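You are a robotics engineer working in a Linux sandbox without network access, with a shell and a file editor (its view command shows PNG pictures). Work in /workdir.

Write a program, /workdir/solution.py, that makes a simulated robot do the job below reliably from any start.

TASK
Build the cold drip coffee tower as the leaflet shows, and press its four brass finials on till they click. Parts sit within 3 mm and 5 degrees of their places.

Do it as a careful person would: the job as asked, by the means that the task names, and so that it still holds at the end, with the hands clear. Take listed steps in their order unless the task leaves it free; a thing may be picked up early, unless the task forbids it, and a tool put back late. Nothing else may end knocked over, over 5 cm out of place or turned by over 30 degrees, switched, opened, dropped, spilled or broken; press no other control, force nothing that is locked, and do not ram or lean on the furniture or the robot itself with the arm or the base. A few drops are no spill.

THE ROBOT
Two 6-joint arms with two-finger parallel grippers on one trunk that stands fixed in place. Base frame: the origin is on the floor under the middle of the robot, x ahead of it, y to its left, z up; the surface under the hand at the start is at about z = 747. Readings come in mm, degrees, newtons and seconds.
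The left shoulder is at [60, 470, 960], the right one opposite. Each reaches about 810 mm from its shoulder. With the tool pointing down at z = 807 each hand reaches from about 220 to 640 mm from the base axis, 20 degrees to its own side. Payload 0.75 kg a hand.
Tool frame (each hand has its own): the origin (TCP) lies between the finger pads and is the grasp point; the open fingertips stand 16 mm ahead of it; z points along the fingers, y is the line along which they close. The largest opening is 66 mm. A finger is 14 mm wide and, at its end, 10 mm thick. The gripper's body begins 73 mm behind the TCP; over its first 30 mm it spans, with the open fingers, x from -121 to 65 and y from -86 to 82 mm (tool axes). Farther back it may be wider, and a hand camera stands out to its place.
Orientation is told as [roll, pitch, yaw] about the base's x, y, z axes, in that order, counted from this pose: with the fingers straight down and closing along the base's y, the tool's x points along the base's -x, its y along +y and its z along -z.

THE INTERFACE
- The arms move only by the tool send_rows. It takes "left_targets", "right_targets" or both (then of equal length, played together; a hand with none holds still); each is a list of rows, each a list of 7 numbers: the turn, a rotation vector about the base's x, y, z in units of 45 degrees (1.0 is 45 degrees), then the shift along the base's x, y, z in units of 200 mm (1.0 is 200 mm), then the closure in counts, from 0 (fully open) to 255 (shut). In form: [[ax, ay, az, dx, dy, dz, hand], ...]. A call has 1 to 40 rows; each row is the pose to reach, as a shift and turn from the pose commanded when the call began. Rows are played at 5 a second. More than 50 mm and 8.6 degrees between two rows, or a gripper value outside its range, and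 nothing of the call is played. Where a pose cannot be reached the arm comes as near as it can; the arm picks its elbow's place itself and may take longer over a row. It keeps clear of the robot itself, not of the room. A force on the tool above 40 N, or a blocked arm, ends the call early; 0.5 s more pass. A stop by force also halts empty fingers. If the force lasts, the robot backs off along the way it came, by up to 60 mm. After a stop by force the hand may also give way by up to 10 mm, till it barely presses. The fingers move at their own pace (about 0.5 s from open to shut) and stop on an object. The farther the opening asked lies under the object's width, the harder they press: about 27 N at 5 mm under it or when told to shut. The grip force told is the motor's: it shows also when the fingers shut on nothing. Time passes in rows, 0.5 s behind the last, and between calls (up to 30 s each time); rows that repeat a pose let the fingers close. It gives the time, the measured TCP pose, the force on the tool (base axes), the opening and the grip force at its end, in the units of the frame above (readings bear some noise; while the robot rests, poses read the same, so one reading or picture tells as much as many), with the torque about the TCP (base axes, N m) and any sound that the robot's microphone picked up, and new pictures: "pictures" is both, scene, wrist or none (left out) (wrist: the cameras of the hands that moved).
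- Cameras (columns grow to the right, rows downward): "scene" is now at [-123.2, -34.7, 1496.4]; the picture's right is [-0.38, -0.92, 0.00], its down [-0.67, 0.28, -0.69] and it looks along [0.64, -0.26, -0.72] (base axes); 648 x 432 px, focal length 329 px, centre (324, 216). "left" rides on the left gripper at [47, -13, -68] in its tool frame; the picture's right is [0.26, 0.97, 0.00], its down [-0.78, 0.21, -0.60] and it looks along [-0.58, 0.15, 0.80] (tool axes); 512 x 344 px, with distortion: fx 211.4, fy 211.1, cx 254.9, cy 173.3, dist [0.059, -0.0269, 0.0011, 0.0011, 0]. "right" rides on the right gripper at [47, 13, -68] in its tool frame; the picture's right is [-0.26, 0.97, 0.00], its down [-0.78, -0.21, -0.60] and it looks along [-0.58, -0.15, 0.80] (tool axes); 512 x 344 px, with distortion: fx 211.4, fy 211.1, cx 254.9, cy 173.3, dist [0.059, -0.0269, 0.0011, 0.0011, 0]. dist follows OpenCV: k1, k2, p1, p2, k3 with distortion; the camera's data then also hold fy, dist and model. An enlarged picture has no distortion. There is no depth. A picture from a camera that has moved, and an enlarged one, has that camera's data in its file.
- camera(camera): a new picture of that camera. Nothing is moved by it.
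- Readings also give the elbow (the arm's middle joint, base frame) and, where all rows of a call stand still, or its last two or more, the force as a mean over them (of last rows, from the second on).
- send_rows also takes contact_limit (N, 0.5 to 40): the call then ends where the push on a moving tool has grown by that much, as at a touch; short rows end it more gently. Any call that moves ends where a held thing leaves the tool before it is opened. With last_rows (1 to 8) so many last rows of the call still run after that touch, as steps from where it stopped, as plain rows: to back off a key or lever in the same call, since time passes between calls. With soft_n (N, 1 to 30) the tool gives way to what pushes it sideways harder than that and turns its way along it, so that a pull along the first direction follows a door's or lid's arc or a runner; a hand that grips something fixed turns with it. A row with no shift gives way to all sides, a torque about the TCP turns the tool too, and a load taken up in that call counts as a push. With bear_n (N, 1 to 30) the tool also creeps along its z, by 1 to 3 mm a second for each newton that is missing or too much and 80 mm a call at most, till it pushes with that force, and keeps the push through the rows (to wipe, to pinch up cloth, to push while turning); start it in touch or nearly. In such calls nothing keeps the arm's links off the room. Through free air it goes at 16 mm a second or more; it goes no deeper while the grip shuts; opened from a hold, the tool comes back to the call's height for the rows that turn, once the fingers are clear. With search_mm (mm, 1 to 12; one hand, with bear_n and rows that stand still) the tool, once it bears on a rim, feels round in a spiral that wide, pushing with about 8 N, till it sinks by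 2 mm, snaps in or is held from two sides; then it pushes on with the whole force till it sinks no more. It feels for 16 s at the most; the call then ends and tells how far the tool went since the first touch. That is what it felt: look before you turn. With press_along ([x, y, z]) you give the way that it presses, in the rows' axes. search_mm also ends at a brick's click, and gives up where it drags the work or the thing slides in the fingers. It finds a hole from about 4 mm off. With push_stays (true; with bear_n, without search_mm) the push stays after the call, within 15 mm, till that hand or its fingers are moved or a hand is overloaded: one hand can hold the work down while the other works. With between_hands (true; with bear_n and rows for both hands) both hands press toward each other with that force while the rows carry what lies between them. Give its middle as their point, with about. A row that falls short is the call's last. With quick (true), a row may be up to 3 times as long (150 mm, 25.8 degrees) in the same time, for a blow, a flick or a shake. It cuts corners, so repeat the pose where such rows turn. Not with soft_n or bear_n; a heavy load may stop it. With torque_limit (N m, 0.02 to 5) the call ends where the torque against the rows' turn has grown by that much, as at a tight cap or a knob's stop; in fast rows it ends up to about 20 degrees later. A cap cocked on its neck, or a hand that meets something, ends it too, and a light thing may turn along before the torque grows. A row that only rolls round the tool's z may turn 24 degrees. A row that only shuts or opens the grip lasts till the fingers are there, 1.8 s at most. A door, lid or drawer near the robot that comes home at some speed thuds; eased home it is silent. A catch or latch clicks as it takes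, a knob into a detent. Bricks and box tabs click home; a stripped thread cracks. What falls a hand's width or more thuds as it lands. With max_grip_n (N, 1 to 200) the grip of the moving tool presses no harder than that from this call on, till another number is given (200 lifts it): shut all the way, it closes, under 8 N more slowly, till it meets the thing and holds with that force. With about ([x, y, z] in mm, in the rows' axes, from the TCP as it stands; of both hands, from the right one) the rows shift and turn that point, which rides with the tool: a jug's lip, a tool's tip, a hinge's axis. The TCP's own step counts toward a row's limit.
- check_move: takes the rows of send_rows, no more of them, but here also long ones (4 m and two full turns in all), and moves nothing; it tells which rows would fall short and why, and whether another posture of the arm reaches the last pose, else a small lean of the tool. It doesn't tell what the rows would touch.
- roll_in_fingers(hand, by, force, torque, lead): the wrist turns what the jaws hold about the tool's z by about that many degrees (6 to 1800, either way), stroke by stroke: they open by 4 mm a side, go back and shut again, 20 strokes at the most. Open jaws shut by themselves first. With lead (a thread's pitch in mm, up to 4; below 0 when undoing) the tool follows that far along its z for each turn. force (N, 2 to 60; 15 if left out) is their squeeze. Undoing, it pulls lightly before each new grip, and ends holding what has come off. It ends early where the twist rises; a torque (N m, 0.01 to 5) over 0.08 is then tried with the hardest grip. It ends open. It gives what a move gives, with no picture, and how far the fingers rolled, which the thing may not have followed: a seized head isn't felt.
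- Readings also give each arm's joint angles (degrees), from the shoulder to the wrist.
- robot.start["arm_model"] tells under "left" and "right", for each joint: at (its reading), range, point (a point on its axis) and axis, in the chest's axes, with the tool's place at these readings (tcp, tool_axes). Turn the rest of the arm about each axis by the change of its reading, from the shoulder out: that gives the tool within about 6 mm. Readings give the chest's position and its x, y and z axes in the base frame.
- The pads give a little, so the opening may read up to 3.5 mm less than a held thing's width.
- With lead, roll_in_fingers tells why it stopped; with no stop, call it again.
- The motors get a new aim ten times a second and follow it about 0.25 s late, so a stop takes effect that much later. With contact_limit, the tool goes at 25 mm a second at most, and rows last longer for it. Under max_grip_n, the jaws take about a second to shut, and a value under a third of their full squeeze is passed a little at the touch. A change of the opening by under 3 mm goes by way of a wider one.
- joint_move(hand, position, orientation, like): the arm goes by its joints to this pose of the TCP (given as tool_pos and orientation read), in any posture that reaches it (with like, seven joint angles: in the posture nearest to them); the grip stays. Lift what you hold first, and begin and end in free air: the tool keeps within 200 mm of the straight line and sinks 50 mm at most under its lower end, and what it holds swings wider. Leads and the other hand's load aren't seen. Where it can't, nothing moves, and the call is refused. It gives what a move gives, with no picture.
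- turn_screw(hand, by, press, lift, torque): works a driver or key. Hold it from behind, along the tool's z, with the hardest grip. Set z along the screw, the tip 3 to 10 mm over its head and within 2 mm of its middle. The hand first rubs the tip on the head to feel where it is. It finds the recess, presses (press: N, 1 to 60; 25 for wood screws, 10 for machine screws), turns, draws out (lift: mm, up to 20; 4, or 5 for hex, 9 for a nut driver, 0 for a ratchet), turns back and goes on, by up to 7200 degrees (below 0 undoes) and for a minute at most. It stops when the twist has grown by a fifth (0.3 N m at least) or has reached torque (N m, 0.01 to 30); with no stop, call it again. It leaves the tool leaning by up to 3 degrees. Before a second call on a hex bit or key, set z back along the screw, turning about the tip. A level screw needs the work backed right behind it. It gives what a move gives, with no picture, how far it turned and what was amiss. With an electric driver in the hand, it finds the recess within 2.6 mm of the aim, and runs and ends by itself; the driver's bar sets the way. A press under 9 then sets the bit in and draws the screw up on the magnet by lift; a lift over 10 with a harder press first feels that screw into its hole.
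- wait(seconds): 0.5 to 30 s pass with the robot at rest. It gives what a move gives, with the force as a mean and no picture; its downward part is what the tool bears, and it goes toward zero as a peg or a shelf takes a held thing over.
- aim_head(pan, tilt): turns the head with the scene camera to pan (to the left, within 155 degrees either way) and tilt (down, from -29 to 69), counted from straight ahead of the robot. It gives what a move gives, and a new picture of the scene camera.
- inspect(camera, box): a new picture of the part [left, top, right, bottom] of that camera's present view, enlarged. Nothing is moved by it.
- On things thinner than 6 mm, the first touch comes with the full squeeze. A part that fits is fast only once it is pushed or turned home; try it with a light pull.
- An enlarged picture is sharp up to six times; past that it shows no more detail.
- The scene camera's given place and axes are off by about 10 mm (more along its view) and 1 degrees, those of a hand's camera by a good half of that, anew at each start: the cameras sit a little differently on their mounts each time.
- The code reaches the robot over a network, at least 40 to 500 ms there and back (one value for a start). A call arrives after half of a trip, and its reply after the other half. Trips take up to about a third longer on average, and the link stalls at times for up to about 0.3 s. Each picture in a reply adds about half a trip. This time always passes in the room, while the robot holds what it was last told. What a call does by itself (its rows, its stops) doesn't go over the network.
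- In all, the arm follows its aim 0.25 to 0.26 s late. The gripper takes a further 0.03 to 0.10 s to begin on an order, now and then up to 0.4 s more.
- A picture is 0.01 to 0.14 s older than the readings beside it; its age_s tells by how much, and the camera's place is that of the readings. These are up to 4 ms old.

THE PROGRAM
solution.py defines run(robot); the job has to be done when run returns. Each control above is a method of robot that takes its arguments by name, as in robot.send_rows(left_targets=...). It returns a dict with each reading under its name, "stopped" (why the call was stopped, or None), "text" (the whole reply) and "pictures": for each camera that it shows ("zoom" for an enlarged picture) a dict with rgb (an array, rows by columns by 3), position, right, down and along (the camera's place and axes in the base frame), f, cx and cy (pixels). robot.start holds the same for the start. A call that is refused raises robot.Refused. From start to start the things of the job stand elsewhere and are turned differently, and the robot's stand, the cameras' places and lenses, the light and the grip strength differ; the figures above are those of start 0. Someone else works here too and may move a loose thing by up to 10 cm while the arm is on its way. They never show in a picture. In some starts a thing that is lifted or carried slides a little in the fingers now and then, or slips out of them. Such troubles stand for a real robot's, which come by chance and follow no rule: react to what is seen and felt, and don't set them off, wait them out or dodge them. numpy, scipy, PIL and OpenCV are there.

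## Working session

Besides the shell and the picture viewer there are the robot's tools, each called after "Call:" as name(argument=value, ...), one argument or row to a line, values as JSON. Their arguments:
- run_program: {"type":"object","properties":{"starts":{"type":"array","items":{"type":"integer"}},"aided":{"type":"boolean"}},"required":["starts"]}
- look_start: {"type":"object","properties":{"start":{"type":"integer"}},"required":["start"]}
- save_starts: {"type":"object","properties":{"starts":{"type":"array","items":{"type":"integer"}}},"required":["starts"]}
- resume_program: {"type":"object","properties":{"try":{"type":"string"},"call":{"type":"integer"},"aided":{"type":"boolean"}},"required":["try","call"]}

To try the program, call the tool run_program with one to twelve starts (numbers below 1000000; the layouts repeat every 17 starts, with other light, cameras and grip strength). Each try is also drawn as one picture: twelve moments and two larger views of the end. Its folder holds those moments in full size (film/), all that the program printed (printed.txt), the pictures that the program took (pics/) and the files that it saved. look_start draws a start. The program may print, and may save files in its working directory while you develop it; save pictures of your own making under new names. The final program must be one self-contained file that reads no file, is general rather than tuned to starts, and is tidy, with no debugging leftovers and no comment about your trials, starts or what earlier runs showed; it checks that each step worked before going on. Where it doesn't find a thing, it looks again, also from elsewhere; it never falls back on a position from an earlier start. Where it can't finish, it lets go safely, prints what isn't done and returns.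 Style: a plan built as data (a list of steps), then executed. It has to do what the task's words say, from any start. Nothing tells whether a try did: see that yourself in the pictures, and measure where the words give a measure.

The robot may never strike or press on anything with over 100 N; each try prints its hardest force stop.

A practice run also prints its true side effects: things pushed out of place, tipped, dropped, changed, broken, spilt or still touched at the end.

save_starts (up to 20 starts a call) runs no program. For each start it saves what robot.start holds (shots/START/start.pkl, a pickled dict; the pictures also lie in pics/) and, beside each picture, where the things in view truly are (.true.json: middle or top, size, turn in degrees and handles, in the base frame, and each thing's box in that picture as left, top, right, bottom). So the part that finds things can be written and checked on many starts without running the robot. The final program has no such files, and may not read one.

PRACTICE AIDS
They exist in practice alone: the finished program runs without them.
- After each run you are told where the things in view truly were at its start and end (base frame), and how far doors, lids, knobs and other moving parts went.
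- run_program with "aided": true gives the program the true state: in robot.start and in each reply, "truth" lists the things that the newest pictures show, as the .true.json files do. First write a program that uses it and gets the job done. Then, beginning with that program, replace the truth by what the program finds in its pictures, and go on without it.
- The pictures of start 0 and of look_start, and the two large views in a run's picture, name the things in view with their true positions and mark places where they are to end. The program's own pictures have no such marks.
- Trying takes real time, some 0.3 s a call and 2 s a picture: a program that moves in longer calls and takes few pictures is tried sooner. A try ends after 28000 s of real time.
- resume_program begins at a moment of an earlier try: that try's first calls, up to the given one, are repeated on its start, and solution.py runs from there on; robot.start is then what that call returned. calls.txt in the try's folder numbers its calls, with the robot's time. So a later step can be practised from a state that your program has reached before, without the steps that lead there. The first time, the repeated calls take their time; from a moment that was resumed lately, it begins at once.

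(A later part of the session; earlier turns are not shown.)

```bash
cd /workdir; ls; cat build.sh; wc -l src/*.py dbg.py; ls runs
```

```text
__pycache__
build.sh
dbg.py
dev.py
exp
mont.py
ov.py
pics
runs
shots
solution.py
src
start0
sub.py
#!/bin/bash
# build.sh [extra files]: dev build; build.sh final: clean build
cd /workdir
if [ "$1" = final ]; then cat src/[0-9]*.py > solution.py; else cat src/[0-9]*.py dbg.py "$@" > solution.py; fi
python3 -m py_compile solution.py && wc -l solution.py
   78 src/10_maths.py
  195 src/20_shapes.py
  135 src/30_view.py
   51 src/35_arm.py
  146 src/40_belief.py
   84 src/45_find.py
  177 src/50_hand.py
  126 src/60_world.py
   65 src/65_survey.py
  192 src/70_planner.py
  108 src/75_looking.py
  200 src/80_steps.py
  112 src/90_plan.py
  112 dbg.py
 1781 total
002_start0
003_start0
004_start0
005_start0
006_start0
007_start0
008_start0
008_start1
008_start4
009_start0
010_start0
011_start17
011_start19
011_start20
011_start22
011_start23
011_start24
011_start25
011_start26
013_start17
013_start22
014_start17
014_start19
014_start22
014_start26
015_start22
016_start22
017_start17
017_start26
018_start17
018_start22
018_start26
019_start17
020_start17
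021_start26
```

```bash
cd /workdir; cat src/10_maths.py src/20_shapes.py src/30_view.py src/35_arm.py src/40_belief.py
```

```text
"""Builds the cold drip coffee tower with two soft arms, guided by the head and hand cameras.

Lengths are in mm and angles in degrees. Poses are 4 x 4 matrices.
"""
import copy
import functools
import itertools
from collections import namedtuple

import cv2
import numpy as np
from scipy.spatial import ConvexHull
from scipy.spatial.transform import Rotation

TABLE = 747.0
HANDS = ("left", "right")
X, Y, Z = np.eye(3)


# ---------------------------------------------------------------- poses

def rotation(vector):
    return cv2.Rodrigues(np.radians(np.asarray(vector, float)))[0]


def turn_of(matrix):
    return np.degrees(Rotation.from_matrix(matrix[:3, :3]).as_rotvec())


def pose(position=(0, 0, 0), turn=(0, 0, 0)):
    """The pose at a position, turned by a rotation vector or a matrix."""
    result = np.eye(4)
    result[:3, :3] = turn if np.ndim(turn) == 2 else rotation(turn)
    result[:3, 3] = position
    return result


def inverse(frame):
    return pose(-frame[:3, 3] @ frame[:3, :3], frame[:3, :3].T)


def carry(frame, points):
    return np.asarray(points, float) @ frame[:3, :3].T + frame[:3, 3]


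def shifted(frame, shift):
    return pose(frame[:3, 3] + shift, frame[:3, :3])


def difference(goal, frame):
    """Shift and rotation vector, in outer axes, that take a frame to a goal."""
    return np.r_[goal[:3, 3] - frame[:3, 3], turn_of(goal[:3, :3] @ frame[:3, :3].T)]


def moved(frame, step):
    return pose(frame[:3, 3] + step[:3], rotation(step[3:]) @ frame[:3, :3])


def length(vectors):
    return np.linalg.norm(vectors, axis=-1)


def unit(vectors):
    return vectors / np.maximum(length(vectors), 1e-9)[..., None]


def bearing(vector):
    return np.degrees(np.arctan2(vector[1], vector[0]))


def lean_of(frame):
    return np.degrees(np.arccos(np.clip(frame[2, 2], -1, 1)))


def grid(*axes):
    return np.stack(np.meshgrid(*axes, indexing="ij"), -1).reshape(-1, len(axes))


# ---------------------------------------------------------------- shapes

# The colour of each material, facing up and facing sideways, counted from the table's colour:
# brightness, red over green and green over blue, all logarithmic.
COLOURS = {
    "unknown": [(0.1, 0.12, -0.03), (0.1, 0.12, -0.03)],
    "table": [(0.0, 0.0, 0.0), (0.0, 0.0, 0.0)],
    "walnut": [(-0.08, 0.41, 0.07), (-0.75, 0.36, 0.12)],
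    "beech": [(0.10, 0.38, 0.23), (-0.26, 0.43, 0.33)],
    "pine": [(0.45, 0.25, 0.13), (0.0, 0.25, 0.14)],
    "brass": [(0.19, 0.34, 0.58), (-0.40, 0.41, 0.65)],
    "glass": [(0.30, 0.06, -0.05), (0.32, 0.05, -0.06)],
    "band": [(-0.45, -0.33, 0.19), (-0.47, -0.33, 0.19)],
    "blue": [(0.10, -0.05, -0.17), (0.15, -0.05, -0.16)],
    "white": [(0.66, 0.16, -0.04), (0.30, 0.15, -0.03)],
    "red": [(-0.15, 0.82, -0.04), (-0.75, 0.90, 0.07)],
    "black": [(-0.75, 0.15, -0.06), (-0.90, 0.15, -0.06)],
}
MATERIALS = list(COLOURS)
PALETTE = np.array(list(COLOURS.values()))


class Turned:
    """A solid of revolution, from its outline as (radius, height) points with the solid on the left."""

    def __init__(self, material, *outline, at=(0, 0)):
        self.material = MATERIALS.index(material)
        self.at = np.array([*at, 0.0])
        self.outline = np.array(outline, float)
        self.r, self.z = self.outline[:-1].T
        self.dr, dz = np.diff(self.outline, axis=0).T
        self.dz = np.where(dz == 0, 0.01, dz)
        self.facing = -self.dr / np.hypot(self.dr, self.dz)
        self.radius, self.top = self.outline.max(0)
        self.bottom = self.outline[:, 1].min()
        self.corners = self.at + grid((-self.radius, self.radius), (-self.radius, self.radius), (self.bottom, self.top))

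    def hit(self, eye, rays):
        """How far each ray goes to the surface, and how much the surface faces up there."""
        eye = eye - self.at
        slope = self.dr / self.dz
        radius = self.r + slope * (eye[2] - self.z)
        growth = slope * rays[:, 2:]
        a = (rays[:, :2] ** 2).sum(1)[:, None] - growth ** 2
        b = (rays[:, :2] @ eye[:2])[:, None] - radius * growth
        square = b * b - a * (eye[:2] @ eye[:2] - radius ** 2)
        root = np.sqrt(np.maximum(square, 0))
        reach = (np.stack([-root, root]) - b) / np.where(a == 0, 1e-9, a)
        share = (eye[2] + reach * rays[:, 2:] - self.z) / self.dz
        reach = np.where((square > 0) & (share >= 0) & (share <= 1) & (reach > 0), reach, np.inf).min(0)
        return reach.min(1), self.facing[reach.argmin(1)]

    def distance(self, points):
        """Roughly how far points are outside the solid, taken as a stack of cylinders."""
        radius, height = length(points[:, :2] - self.at[:2])[:, None], points[:, 2:]
        gaps = np.maximum(radius - self.r - np.maximum(self.dr, 0), np.maximum(self.z - height, height - self.z - self.dz))
        return np.where(self.dz > 0.1, gaps, np.inf).min(1)

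    def edges(self, eye, step):
        """Points and directions along the rims, and along the outline as seen from the eye."""
        eye = eye - self.at
        facing = np.arctan2(eye[1], eye[0])
        for radius, height in self.outline[self.outline[:, 0] > 0]:
            angle = facing + np.linspace(0, 2 * np.pi, int(np.clip(6.3 * radius / step, 8, 48)), endpoint=False)
            out = np.stack([np.cos(angle), np.sin(angle), 0 * angle], 1)
            yield self.at + radius * out + height * Z, np.cross(Z, out)
        for r, z, dr, dz in zip(self.r, self.z, self.dr, self.dz):
            cosine = (r + dr / dz * (eye[2] - z)) / (length(eye[:2]) + 1e-9)
            if abs(cosine) < 1 and dz > 0.4 * step:
                for angle in facing + np.arccos(cosine) * np.array([1, -1]):
                    out = np.array([np.cos(angle), np.sin(angle), 0])
                    yield line(self.at + r * out + z * Z, self.at + (r + dr) * out + (z + dz) * Z, step)


class Hull:
    """A convex solid, from its corners; round holes (x, y, radius) may pass through it along z."""

    def __init__(self, material, corners, holes=(), lines=()):
        self.material = MATERIALS.index(material)
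        self.corners = np.array(corners, float)
        self.planes = np.unique(ConvexHull(self.corners).equations.round(6), axis=0)
        self.holes = holes
        self.lines = np.array(lines, float)

    def hit(self, eye, rays):
        rate = rays @ self.planes[:, :3].T
        reach = -(self.planes[:, :3] @ eye + self.planes[:, 3]) / np.where(rate == 0, 1e-9, rate)
        entries = np.where(rate < 0, reach, -np.inf)
        entry = np.maximum(entries.max(1), 0)
        solid = (entry > 0) & (entry < np.where(rate >= 0, reach, np.inf).min(1))
        for x, y, radius in self.holes:
            solid &= length(eye[:2] + entry[:, None] * rays[:, :2] - (x, y)) > radius
        return np.where(solid, entry, np.inf), self.planes[entries.argmax(1), 2]

    def distance(self, points):
        gaps = (points @ self.planes[:, :3].T + self.planes[:, 3]).max(1)
        for x, y, radius in self.holes:
            gaps = np.maximum(gaps, radius - length(points[:, :2] - (x, y)))
        return gaps

    def edges(self, eye, step):
        return [line(start, end, step) for start, end in self.lines]


def line(start, end, step):
    count = int(np.clip(length(end - start) / step, 1, 20))
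    share = (np.arange(count) + 0.7) / (count + 0.4)
    return start + share[:, None] * (end - start), np.tile(unit(end - start), (count, 1))


def block(material, xs, ys, zs, holes=(), plain=False):
    corners = grid(xs, ys, zs)
    lines = [(a, b) for a, b in itertools.combinations(corners, 2) if (a != b).sum() == 1 and not plain]
    return Hull(material, corners, holes, lines)


def board(material, half, bottom, top, bevel, holes=()):
    """A square board with a bevel round its top."""
    rings = [np.array([(x, y, z) for x, y in ((r, r), (-r, r), (-r, -r), (r, -r))])
             for r, z in ((half, bottom), (half, top - bevel), (half - bevel, top))]
    lines = [pair for ring in rings[:2] for pair in zip(ring, np.roll(ring, 1, 0))] + list(zip(*rings[:2]))
    return Hull(material, np.vstack(rings), holes, lines)


@functools.lru_cache(maxsize=64)
def fingers(opening):
    """Both fingers in the tool's frame; their sharpest edges are drawn."""
    solids = []
    for side in (-1, 1):
        tip_1, tip_2, tip_3, tip_4, low_1, low_2, bend_1, bend_2, *rear = (np.array([
            (8.6, 0.1, 16), (-1.4, 0.1, 16), (8.6, 1.2, 16), (-1.4, 1.2, 16), (-23, 6, -45), (-23, 20, -45),
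            (16.8, 4.1, -25), (16.8, 19.5, -25), (30, 6, -48), (30, 22, -48), (-25, 8, -73), (-25, 22, -73),
            (30, 8, -73), (30, 22, -73)]) + Y * opening / 2) * (1, side, 1)
        solids += [Hull("black", [tip_1, tip_2, tip_3, tip_4, low_1, low_2, bend_1, bend_2],
                        lines=[(tip_1, tip_2), (tip_2, low_1), (tip_3, bend_2), (tip_1, bend_1)]),
                   Hull("black", [low_1, low_2, bend_1, bend_2, *rear])]
    return solids


def housing(hand):
    """The gripper behind its fingers: the rail, the wrist, the camera in use and the bracket opposite."""
    aside = -13 if hand == "left" else 13
    return [block("black", *sides, plain=True) for sides in (
        ((-20, 20), (-86, 86), (-100, -73)), ((-35, 35), (-45, 45), (-215, -100)),
        ((30, 65), (aside - 12, aside + 12), (-95, -73)), ((-121, -20), (-25, 25), (-125, -73)))]


def pin(bottom, top, at=(0, 0)):
    return Turned("brass", (3.6, bottom), (3.6, top - 0.8), (2.9, top), (0, top), at=at)


def pillar(height, top):
    return [Turned("beech", (0, 0), (8.5, 0), (8.5, height - 8), (9.5, height - 8), (9.5, height), (0, height)),
            pin(height, top)]


PINS = [(48, 48), (-48, 48), (-48, -48), (48, -48)]
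BASE_TOP, LONG, SHORT, PLATE = 20.3, 106.0, 66.0, 10.0
SHAPES = {
    "base": [board("walnut", 75, 4, BASE_TOP, 2), block("black", (-73, 73), (-73, 73), (0, 4), plain=True),
             Turned("brass", (35, BASE_TOP), (35, 24.3), (31.3, 24.3), (31.3, BASE_TOP)),
             *[pin(BASE_TOP, 36.2, at) for at in PINS]],
    "plate": [block("walnut", (-63, 63), (-63, 63), (0, PLATE), [(0, 0, 22.7)] + [(*at, 4.8) for at in PINS]),
              Turned("walnut", (22.7, PLATE), (22.7, 0)),
              *[Turned("black", (4.8, PLATE), (4.8, 0), at=at) for at in PINS]],
    "long pillar": pillar(LONG, 132),
    "short pillar": pillar(SHORT, 85),
    "carafe": [Turned("glass", (0, 0), (29, 0), (29, 33)), Turned("band", (29.2, 33), (29.2, 42.3)),
               Turned("glass", (29, 42.3), (29, 48), (22, 56), (22, 65), (0, 65))],
    "chamber": [Turned("glass", (0, 0), (5, 0), (5, 12), (22, 18.8), (22, 44.5)),
                Turned("brass", (22, 44.5), (28, 44.5), (28, 55.9), (22, 55.9)),
                Turned("glass", (22, 55.9), (22, 74))],
    "filter": [Turned("white", (0, 0), (18, 0), (18, 4.7), (2.4, 4.7), (2.4, 33.3), (6.3, 33.3), (6.3, 47), (0, 47))],
    "jar": [Turned("blue", (0, 0), (5, 0), (5, 12), (22, 19), (22, 34), (29, 34), (29, 92), (0, 92))],
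    "lid": [Turned("walnut", (0, 0), (25, 0), (25, 7), (29, 7), (29, 13), (11, 13), (11, 26), (5, 26)),
            Turned("black", (5, 26), (3.5, 24), (3.5, 0))],
    "needle": [Turned("brass", (0, 0), (2.5, 0), (2.5, 94.5)),
               Turned("red", (0, 94.5), (8.5, 94.5), (8.5, 107.6), (0, 107.6))],
    "finial": [Turned("brass", (0, 0), (8.7, 0), (8.7, 10), (8.1, 14), (6.5, 17.3), (3.8, 19.9), (0, 20.9))],
    "rack": [block("pine", (-100, 100), (-45, 45), (0, 10))],
    "stand": [block("pine", (-131, 38), (-36, 36), (0, 60), [(-92, 0, 23)]),
              Turned("beech", (23, 60), (23, 0), at=(-92, 0)), block("pine", (38, 80), (-18, 18), (0, 39))],
    "rails": [block("pine", (low, low + 10), (-155, 155), (0, 14), plain=True) for low in (-40, 30)],
    "leaflet": [Hull("white", [(x, y, z) for x in (-212, 212) for y, z in ((0, 0), (135, 265), (150, 0))],
                     lines=[((-212, 0, 0), (212, 0, 0)), ((-212, 0, 0), (-212, 90, 177)), ((212, 0, 0), (212, 90, 177))])],
}

# The parts that are laid out on a holder, each with its place there.
LAID_OUT = {
    "rails": [("plate", (0, -80, 14)), ("plate", (0, 80, 14))],
    "rack": [(kind, (x, y, 10)) for kind, y in (("long pillar", 26), ("short pillar", -26)) for x in (-75, -25, 25, 75)],
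    "stand": [("jar", (0, 0, 26)), ("needle", (62, 0, 5))],
}


# ---------------------------------------------------------------- pictures

Outline = namedtuple("Outline", "points pixels normals contrast")
Placed = namedtuple("Placed", "solids pose")
CONTRAST_WEIGHTS = np.array([0.5, 1.0, 1.0])


def log_colours(rgb):
    logs = np.log(rgb + np.float32(12))
    return np.stack([logs.mean(-1), logs[..., 0] - logs[..., 1], logs[..., 1] - logs[..., 2]], -1)


def sample(image, pixels):
    flat = pixels.reshape(len(pixels), -1, 2).astype(np.float32)
    values = cv2.remap(image, flat, None, cv2.INTER_LINEAR, borderMode=cv2.BORDER_REPLICATE)
    return values.reshape(pixels.shape[:-1] + image.shape[2:])


def cast(scene, eye, rays):
    """Distance, owner and expected colour of what each ray meets first."""
    depth = np.where(rays[:, 2] < 0, (TABLE - eye[2]) / np.minimum(rays[:, 2], -1e-6), 1e6)
    ground = eye + depth[:, None] * rays
    on_table = (abs(ground[:, 0] - 520) < 270) & (abs(ground[:, 1]) < 700)
    material, facing, owner = on_table.astype(int), np.ones(len(rays)), np.full(len(rays), -1)
    for number, (solids, frame) in enumerate(scene):
        local_eye, local_rays = carry(inverse(frame), eye), rays @ frame[:3, :3]
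        for solid in solids:
            middle = solid.corners.mean(0)
            towards = middle - local_eye
            near = towards @ towards - (local_rays @ towards) ** 2 < length(solid.corners - middle).max() ** 2
            if near.any():
                reach, up = solid.hit(local_eye, local_rays[near])
                first = reach < depth[near]
                which = np.flatnonzero(near)[first]
                depth[which] = reach[first]
                facing[which] = up[first] * frame[2, 2] + 0.7 * np.sqrt(abs(1 - up[first] ** 2)) * length(frame[2, :2])
                material[which], owner[which] = solid.material, number
    facing = np.maximum(facing, 0)[:, None]
    return depth, owner, PALETTE[material, 0] * facing + PALETTE[material, 1] * (1 - facing)


class View:
    """A picture with its lens, and the pose (right, down, along) that the robot gave for it."""

    def __init__(self, camera, picture):
        self.camera = camera
        self.given = pose(picture["position"], Rotation.from_matrix(
            np.transpose([picture["right"], picture["down"], picture["along"]])).as_matrix())
        self.focal = np.array([picture["f"], picture.get("fy", picture["f"])])
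        self.centre = np.array([picture["cx"], picture["cy"]]) - 0.5
        self.distortion = picture.get("dist")
        self.rgb = cv2.GaussianBlur(picture["rgb"].astype(np.float32), (0, 0), 0.6)
        self.size = np.array(self.rgb.shape[1::-1])
        self.blurred = {}

    def project(self, frame, points):
        local = carry(inverse(frame), points)
        flat = local[..., :2] / np.maximum(local[..., 2:], 1e-3)
        if self.distortion is not None:
            k1, k2, p1, p2 = self.distortion[:4]
            x, y = flat[..., 0], flat[..., 1]
            square = np.minimum(x * x + y * y, 2.6)
            scale = 1 + k1 * square + k2 * square ** 2 + 2 * (p1 * np.clip(y, -2, 2) + p2 * np.clip(x, -2, 2))
            flat = np.stack([x * scale + p2 * square, y * scale + p1 * square], -1)
        return flat * self.focal + self.centre

    def shows(self, pixels, margin=3):
        return ((pixels > margin) & (pixels < self.size - 1 - margin)).all(-1)

    def colours(self, blur):
        if blur not in self.blurred:
            self.blurred[blur] = cv2.GaussianBlur(log_colours(self.rgb), (0, 0), blur)
        return self.blurred[blur]

    def outlines(self, frame, scene, numbers, spacing=5.0):
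        """For some things of a scene: the edges that should show, with the change of colour across each."""
        eye, parts = frame[:3, 3], []
        for number in numbers:
            solids, place = scene[number]
            step = spacing * length(place[:3, 3] - eye) / self.focal[0]
            for solid in solids:
                for points, directions in solid.edges(carry(inverse(place), eye), step):
                    parts.append((carry(place, points), directions @ place[:3, :3].T, np.full(len(points), number)))
        if not parts:
            return {}
        points, directions, owners = map(np.concatenate, zip(*parts))
        pixels = self.project(frame, points)
        inside = self.shows(pixels) & ((points - eye) @ frame[:3, 2] > 15)
        points, directions, owners, pixels = points[inside], directions[inside], owners[inside], pixels[inside]
        distance, rays = length(points - eye), unit(points - eye)
        across = unit(np.cross(rays, directions)) * 1.2 / self.focal[0]
        normals = unit(self.project(frame, points + 0.01 * directions) - pixels)[:, ::-1] * (1, -1)
        aside = self.project(frame, eye + 100 * (rays + across)) - pixels
        normals *= np.sign((normals * aside).sum(1))[:, None]
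        depth, owner, colour = (values.reshape(2, len(points), *values.shape[1:]) for values in
                                cast(scene, eye, unit(np.vstack([rays - across, rays + across]))))
        pixel = distance / self.focal[0]
        slack = np.where(owner == owners, 1.5 + 3 * pixel + np.sqrt(40 * pixel) * (owner[0] != owner[1]), 1 + 3 * pixel)
        contrast = colour[1] - colour[0]
        good = ((depth > distance - slack).all(0) & (owner == owners).any(0)
                & (length(contrast * CONTRAST_WEIGHTS) > 0.1))
        found = {number: good & (owners == number) for number in numbers}
        return {number: Outline(points[mine], pixels[mine], normals[mine], contrast[mine])
                for number, mine in found.items() if mine.sum() >= 5}

    def agreement(self, outline, pixels, blur):
        """From 0 to 1: how well the picture shows an outline at each of several placings (pixels) of it."""
        colours, aside = self.colours(blur), outline.normals * 1.5 * blur
        change = (sample(colours, pixels + aside) - sample(colours, pixels - aside)) * CONTRAST_WEIGHTS
        return (likeness(change, outline.contrast * CONTRAST_WEIGHTS) * self.shows(pixels, 0)).mean(-1)

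    def edge_offsets(self, outline, reach):
        """How far along its normal each edge of an outline truly lies, and how sure that is."""
        steps = np.arange(-reach - 2, reach + 2.1, 0.5)
        across = outline.pixels[:, None] + outline.normals[:, None] * steps[:, None]
        along = (outline.normals[:, ::-1] * (1, -1))[:, None]
        profile = sum(sample(self.rgb, across + k * along) for k in (-1, 0, 1)) / 3
        slope = length(profile[:, 4:-2] - profile[:, 2:-4])
        colours = log_colours(profile)
        change = (colours[:, 7:-1] - colours[:, 1:-7]) * CONTRAST_WEIGHTS
        peak = (slope[:, 1:-1] >= slope[:, 2:]) & (slope[:, 1:-1] > slope[:, :-2])
        merit = peak * np.maximum(likeness(change, (outline.contrast * CONTRAST_WEIGHTS)[:, None]), 0)
        steps = steps[4:-4]
        rows, best = np.arange(len(merit)), (merit * np.exp(-(steps / reach) ** 2)).argmax(1)
        before, at, after = (slope[rows, best + k] for k in range(3))
        fraction = np.clip((before - after) / np.minimum(before - 2 * at + after, -1e-6), -1, 1)
        return steps[best] + 0.25 * fraction, merit[rows, best]


def likeness(change, expected):
    """Near 1 where a change of colour points the expected way and is at least half as large."""
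    along = (change * expected).sum(-1) / length(expected)
    return np.clip(along / (0.5 * length(expected)), -0.3, 1) * np.abs(along) / (length(change) + 1e-6)


# ---------------------------------------------------------------- the arms' geometry

SHOULDERS = {"left": np.array([60.0, 470, 960]), "right": np.array([60.0, -470, 960])}
JOINT_AXES = np.array([Z, Y, Y, X, Y, X])
LINKS = np.array([(0, 0, 0), (59.55, 0, 300), (200, 0, 0), (100, 0, 0), (70, 0, 0), (129.7, 0, 0)])
JOINT_RANGE = np.array([(-167, 167), (-97, 69.5), (21, 171), (-75, 75), (-97, 118), (-170, 170)])
TOOL_DOWN = np.diag([-1.0, 1, -1])
FLANGE = rotation(-90 * Y) @ TOOL_DOWN
UPPER_ARM, FOREARM, WRIST_TO_TOOL = length(LINKS[1]), 300.0, 199.7
ELBOW_OFFSET = np.degrees(np.arctan2(LINKS[1, 0], LINKS[1, 2]))


def linkage(hand, joints):
    """The tool's pose, and each joint's place and axis."""
    turn, place, places, axes = np.eye(3), SHOULDERS[hand], [], []
    for axis, angle, link in zip(JOINT_AXES, joints - (0, 0, 90, 0, 0, 0), LINKS):
        turn = turn @ rotation(axis * angle)
        places.append(place)
        axes.append(turn @ axis)
        place = place + turn @ link
    return pose(place, turn @ FLANGE), np.array(places), np.array(axes)


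def jacobian(hand, joints):
    """The tool's shift and turn for each degree of each joint."""
    tool, places, axes = linkage(hand, joints)
    return np.hstack([np.radians(np.cross(axes, tool[:3, 3] - places)), axes]).T


def joints_for(hand, tool):
    """The elbow-up joint angles for a pose of the tool, or None if it is out of reach."""
    wrist = carry(tool, -WRIST_TO_TOOL * Z) - SHOULDERS[hand]
    span = length(wrist)
    if not 100 < span < UPPER_ARM + FOREARM:
        return None
    lift = np.degrees(np.arccos((UPPER_ARM ** 2 + span ** 2 - FOREARM ** 2) / (2 * UPPER_ARM * span)))
    bend = np.degrees(np.arccos((UPPER_ARM ** 2 + FOREARM ** 2 - span ** 2) / (2 * UPPER_ARM * FOREARM)))
    waist, elbow = bearing(wrist), 180 - bend + ELBOW_OFFSET
    shoulder = 90 - bearing((length(wrist[:2]), wrist[2])) - lift - ELBOW_OFFSET
    rest = (rotation(waist * Z) @ rotation((shoulder + elbow - 90) * Y)).T @ tool[:3, :3] @ FLANGE.T
    side = 1 if rest[2, 0] < 0 else -1
    return np.array([waist, shoulder, elbow, bearing(side * np.array([-rest[2, 0], rest[1, 0]])),
                     side * np.degrees(np.arccos(np.clip(rest[0, 0], -1, 1))),
                     bearing(side * np.array([rest[0, 2], rest[0, 1]]))])


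def attitude(heading, tilt):
    """The tool leaning out from straight down toward a heading, with its fingers closing level."""
    return rotation(heading * Z) @ rotation(-tilt * Y) @ TOOL_DOWN


# ---------------------------------------------------------------- what is believed about the world

class Belief:
    """One joint Gaussian over the small corrections of all cameras, arms and things."""

    def __init__(self):
        self.mean, self.covariance = np.zeros(0), np.zeros((0, 0))

    def add(self, spread):
        own = len(self.mean) + np.arange(len(spread))
        self.mean, self.covariance = np.pad(self.mean, (0, len(own))), np.pad(self.covariance, (0, len(own)))
        self.loosen(own, spread)
        return own

    def loosen(self, own, spread):
        self.covariance[own, own] += np.square(spread)

    def fade(self, own, share, spread):
        """Keeps only a share of what is known about some corrections, whose natural spread is given."""
        self.mean[own] *= share
        self.covariance[own] *= share
        self.covariance[:, own] *= share
        self.loosen(own, np.sqrt(1 - share ** 2) * np.asarray(spread))

    def freeze(self, own):
        """Takes some corrections as exactly known."""
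        self.covariance -= self.covariance[:, own] @ np.linalg.solve(self.covariance[np.ix_(own, own)], self.covariance[own])

    def slopes(self, body, other):
        """How the pose of a body, as seen from another and in its own axes, changes with the corrections."""
        def relative(values):
            return inverse(other.pose(values)) @ body.pose(values)

        back, slopes = inverse(relative(self.mean)), np.zeros((6, len(self.mean)))
        for index in set(body.corrections) | set(other.corrections):
            values = self.mean.copy()
            values[index] += 1e-3
            change = back @ relative(values)
            slopes[:, index] = np.r_[change[:3, 3], np.degrees(change[[2, 0, 1], [1, 2, 0]])] / 1e-3
        return slopes

    def learn(self, slopes, spread, information, pull):
        gain = self.covariance @ slopes.T @ np.linalg.inv(np.eye(6) + information @ spread)
        self.mean = self.mean + gain @ pull
        self.covariance = self.covariance - gain @ information @ slopes @ self.covariance
        self.covariance = (self.covariance + self.covariance.T) / 2


class Body:
    """Something whose pose, counted from a parent (or the room), is known up to a small correction."""

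    def __init__(self, belief, local, spread, parent=None):
        self.belief, self.local, self.parent = belief, local, parent
        self.own = belief.add(spread)

    @property
    def corrections(self):
        return [*self.own, *(self.parent.corrections if self.parent else ())]

    def pose(self, values=None):
        values = self.belief.mean if values is None else values
        local = self.local @ pose(*values[self.own].reshape(2, 3))
        return self.parent.pose(values) @ local if self.parent else local

    def put(self, frame, spread, parent=None):
        """Forgets where it was; it is now at a pose, and rides with a parent."""
        self.belief.fade(self.own, 0, spread)
        self.local, self.parent = inverse(parent.pose()) @ frame if parent else frame, parent

    def loosen(self, frame, spread):
        """It may have shifted along and turned about the axes of a frame."""
        local = inverse(self.pose()) @ frame
        axes = local[:3, :3].T
        motions = np.block([[axes, 0 * axes], [np.radians(np.cross(local[:3, 3], axes)), axes]]).T * spread
        self.belief.covariance[np.ix_(self.own, self.own)] += motions @ motions.T

    def assume(self, frame, spread):
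        """Takes it as known that it is at a pose, relative to its parent."""
        slopes, gap = np.eye(len(self.belief.mean))[self.own], inverse(self.pose()) @ frame
        information = np.diag(np.square(spread) ** -1.0)
        self.belief.learn(slopes, slopes @ self.belief.covariance @ slopes.T, information,
                          information @ np.r_[gap[:3, 3], turn_of(gap)])


class Thing(Body):
    def __init__(self, belief, kind, local, spread, parent=None):
        super().__init__(belief, local, spread, parent)
        self.kind, self.solids = kind, SHAPES[kind]


def displaced(view, frame, place, points, offsets):
    """The pixels of a thing's points for each of some small shifts and turns in its own axes."""
    local = carry(inverse(place), points)
    local = local + offsets[:, None, :3] + np.cross(np.radians(offsets[:, None, 3:]), local)
    return view.project(inverse(place) @ frame, local)


def pixel_slopes(view, frame, place, outline):
    return np.moveaxis(displaced(view, frame, place, outline.points, np.eye(6) / 100) - outline.pixels, 0, -1) * 100


def rough_match(view, frame, place, outline, spread, random):
    """The most likely offset of a thing, by drawing offsets within their spread from coarse to fine."""
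    outline = Outline(*(values[::1 + len(values) // 70] for values in outline))
    slopes, root = pixel_slopes(view, frame, place, outline), np.linalg.cholesky(spread)
    _, gains, axes = np.linalg.svd(slopes.reshape(-1, 6) @ root / np.sqrt(len(slopes)), full_matrices=False)
    if gains[0] < 0.8:
        return np.zeros(6)
    best, width = np.zeros((1, 6)), np.full(6, 1.5)
    for blur in [blur for blur in (8, 4, 2, 1) if blur == 1 or blur < gains[0] / 2]:
        for _ in range(2):
            count = int(np.clip(60 * np.prod(np.maximum(gains * width / blur, 1)), 150, 3000))
            draws = np.vstack([best, best[random.integers(len(best), size=count)]
                               + random.normal(size=(count, 6)) * width * (gains > 0.3 * blur)])
            pixels = displaced(view, frame, place, outline.points, draws @ axes @ root.T)
            merit = view.agreement(outline, pixels, blur) - 0.006 * (draws ** 2).sum(1)
            best, width = draws[np.argsort(-merit)[:12]], np.minimum(width, 1.3 * blur / gains)
    return root @ axes.T @ best[0]


def match(view, frame, scene, number, spread, random):
    """Fits one thing of a scene to a picture. Gives the quality, information and pull, or None if it is hidden."""
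    solids, start = scene[number]
    scene, offset = list(scene), np.zeros(6)
    for reach in (None, 3.5, 2.0):
        place = start @ pose(*offset.reshape(2, 3))
        scene[number] = Placed(solids, place)
        outline = view.outlines(frame, scene, [number]).get(number)
        if outline is None or len(outline.points) < 8:
            return None
        if reach is None:
            offset = rough_match(view, frame, place, outline, spread, random)
            continue
        slopes = np.einsum("nk,nki->ni", outline.normals, pixel_slopes(view, frame, place, outline))
        gaps, sureness = view.edge_offsets(outline, reach)
        noise = np.hypot(0.35, 0.12 * view.focal[0] / length(outline.points - frame[:3, 3]))
        gaps, misfit = gaps + slopes @ offset, gaps
        for tolerance in (reach, 0.5 * reach, 0.3 * reach):
            weights = sureness / (1 + (misfit / np.maximum(tolerance, noise)) ** 2) ** 2
            weights = weights / noise ** 2 * min(1.0, 40 / len(weights))
            information, pull = slopes.T @ (slopes * weights[:, None]), slopes.T @ (weights * gaps)
            offset = spread @ np.linalg.solve(np.eye(6) + information @ spread, pull)
            misfit = gaps - slopes @ offset
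    return (sureness * np.exp(-0.5 * (misfit / (0.4 + noise)) ** 2)).mean(), information, pull
```

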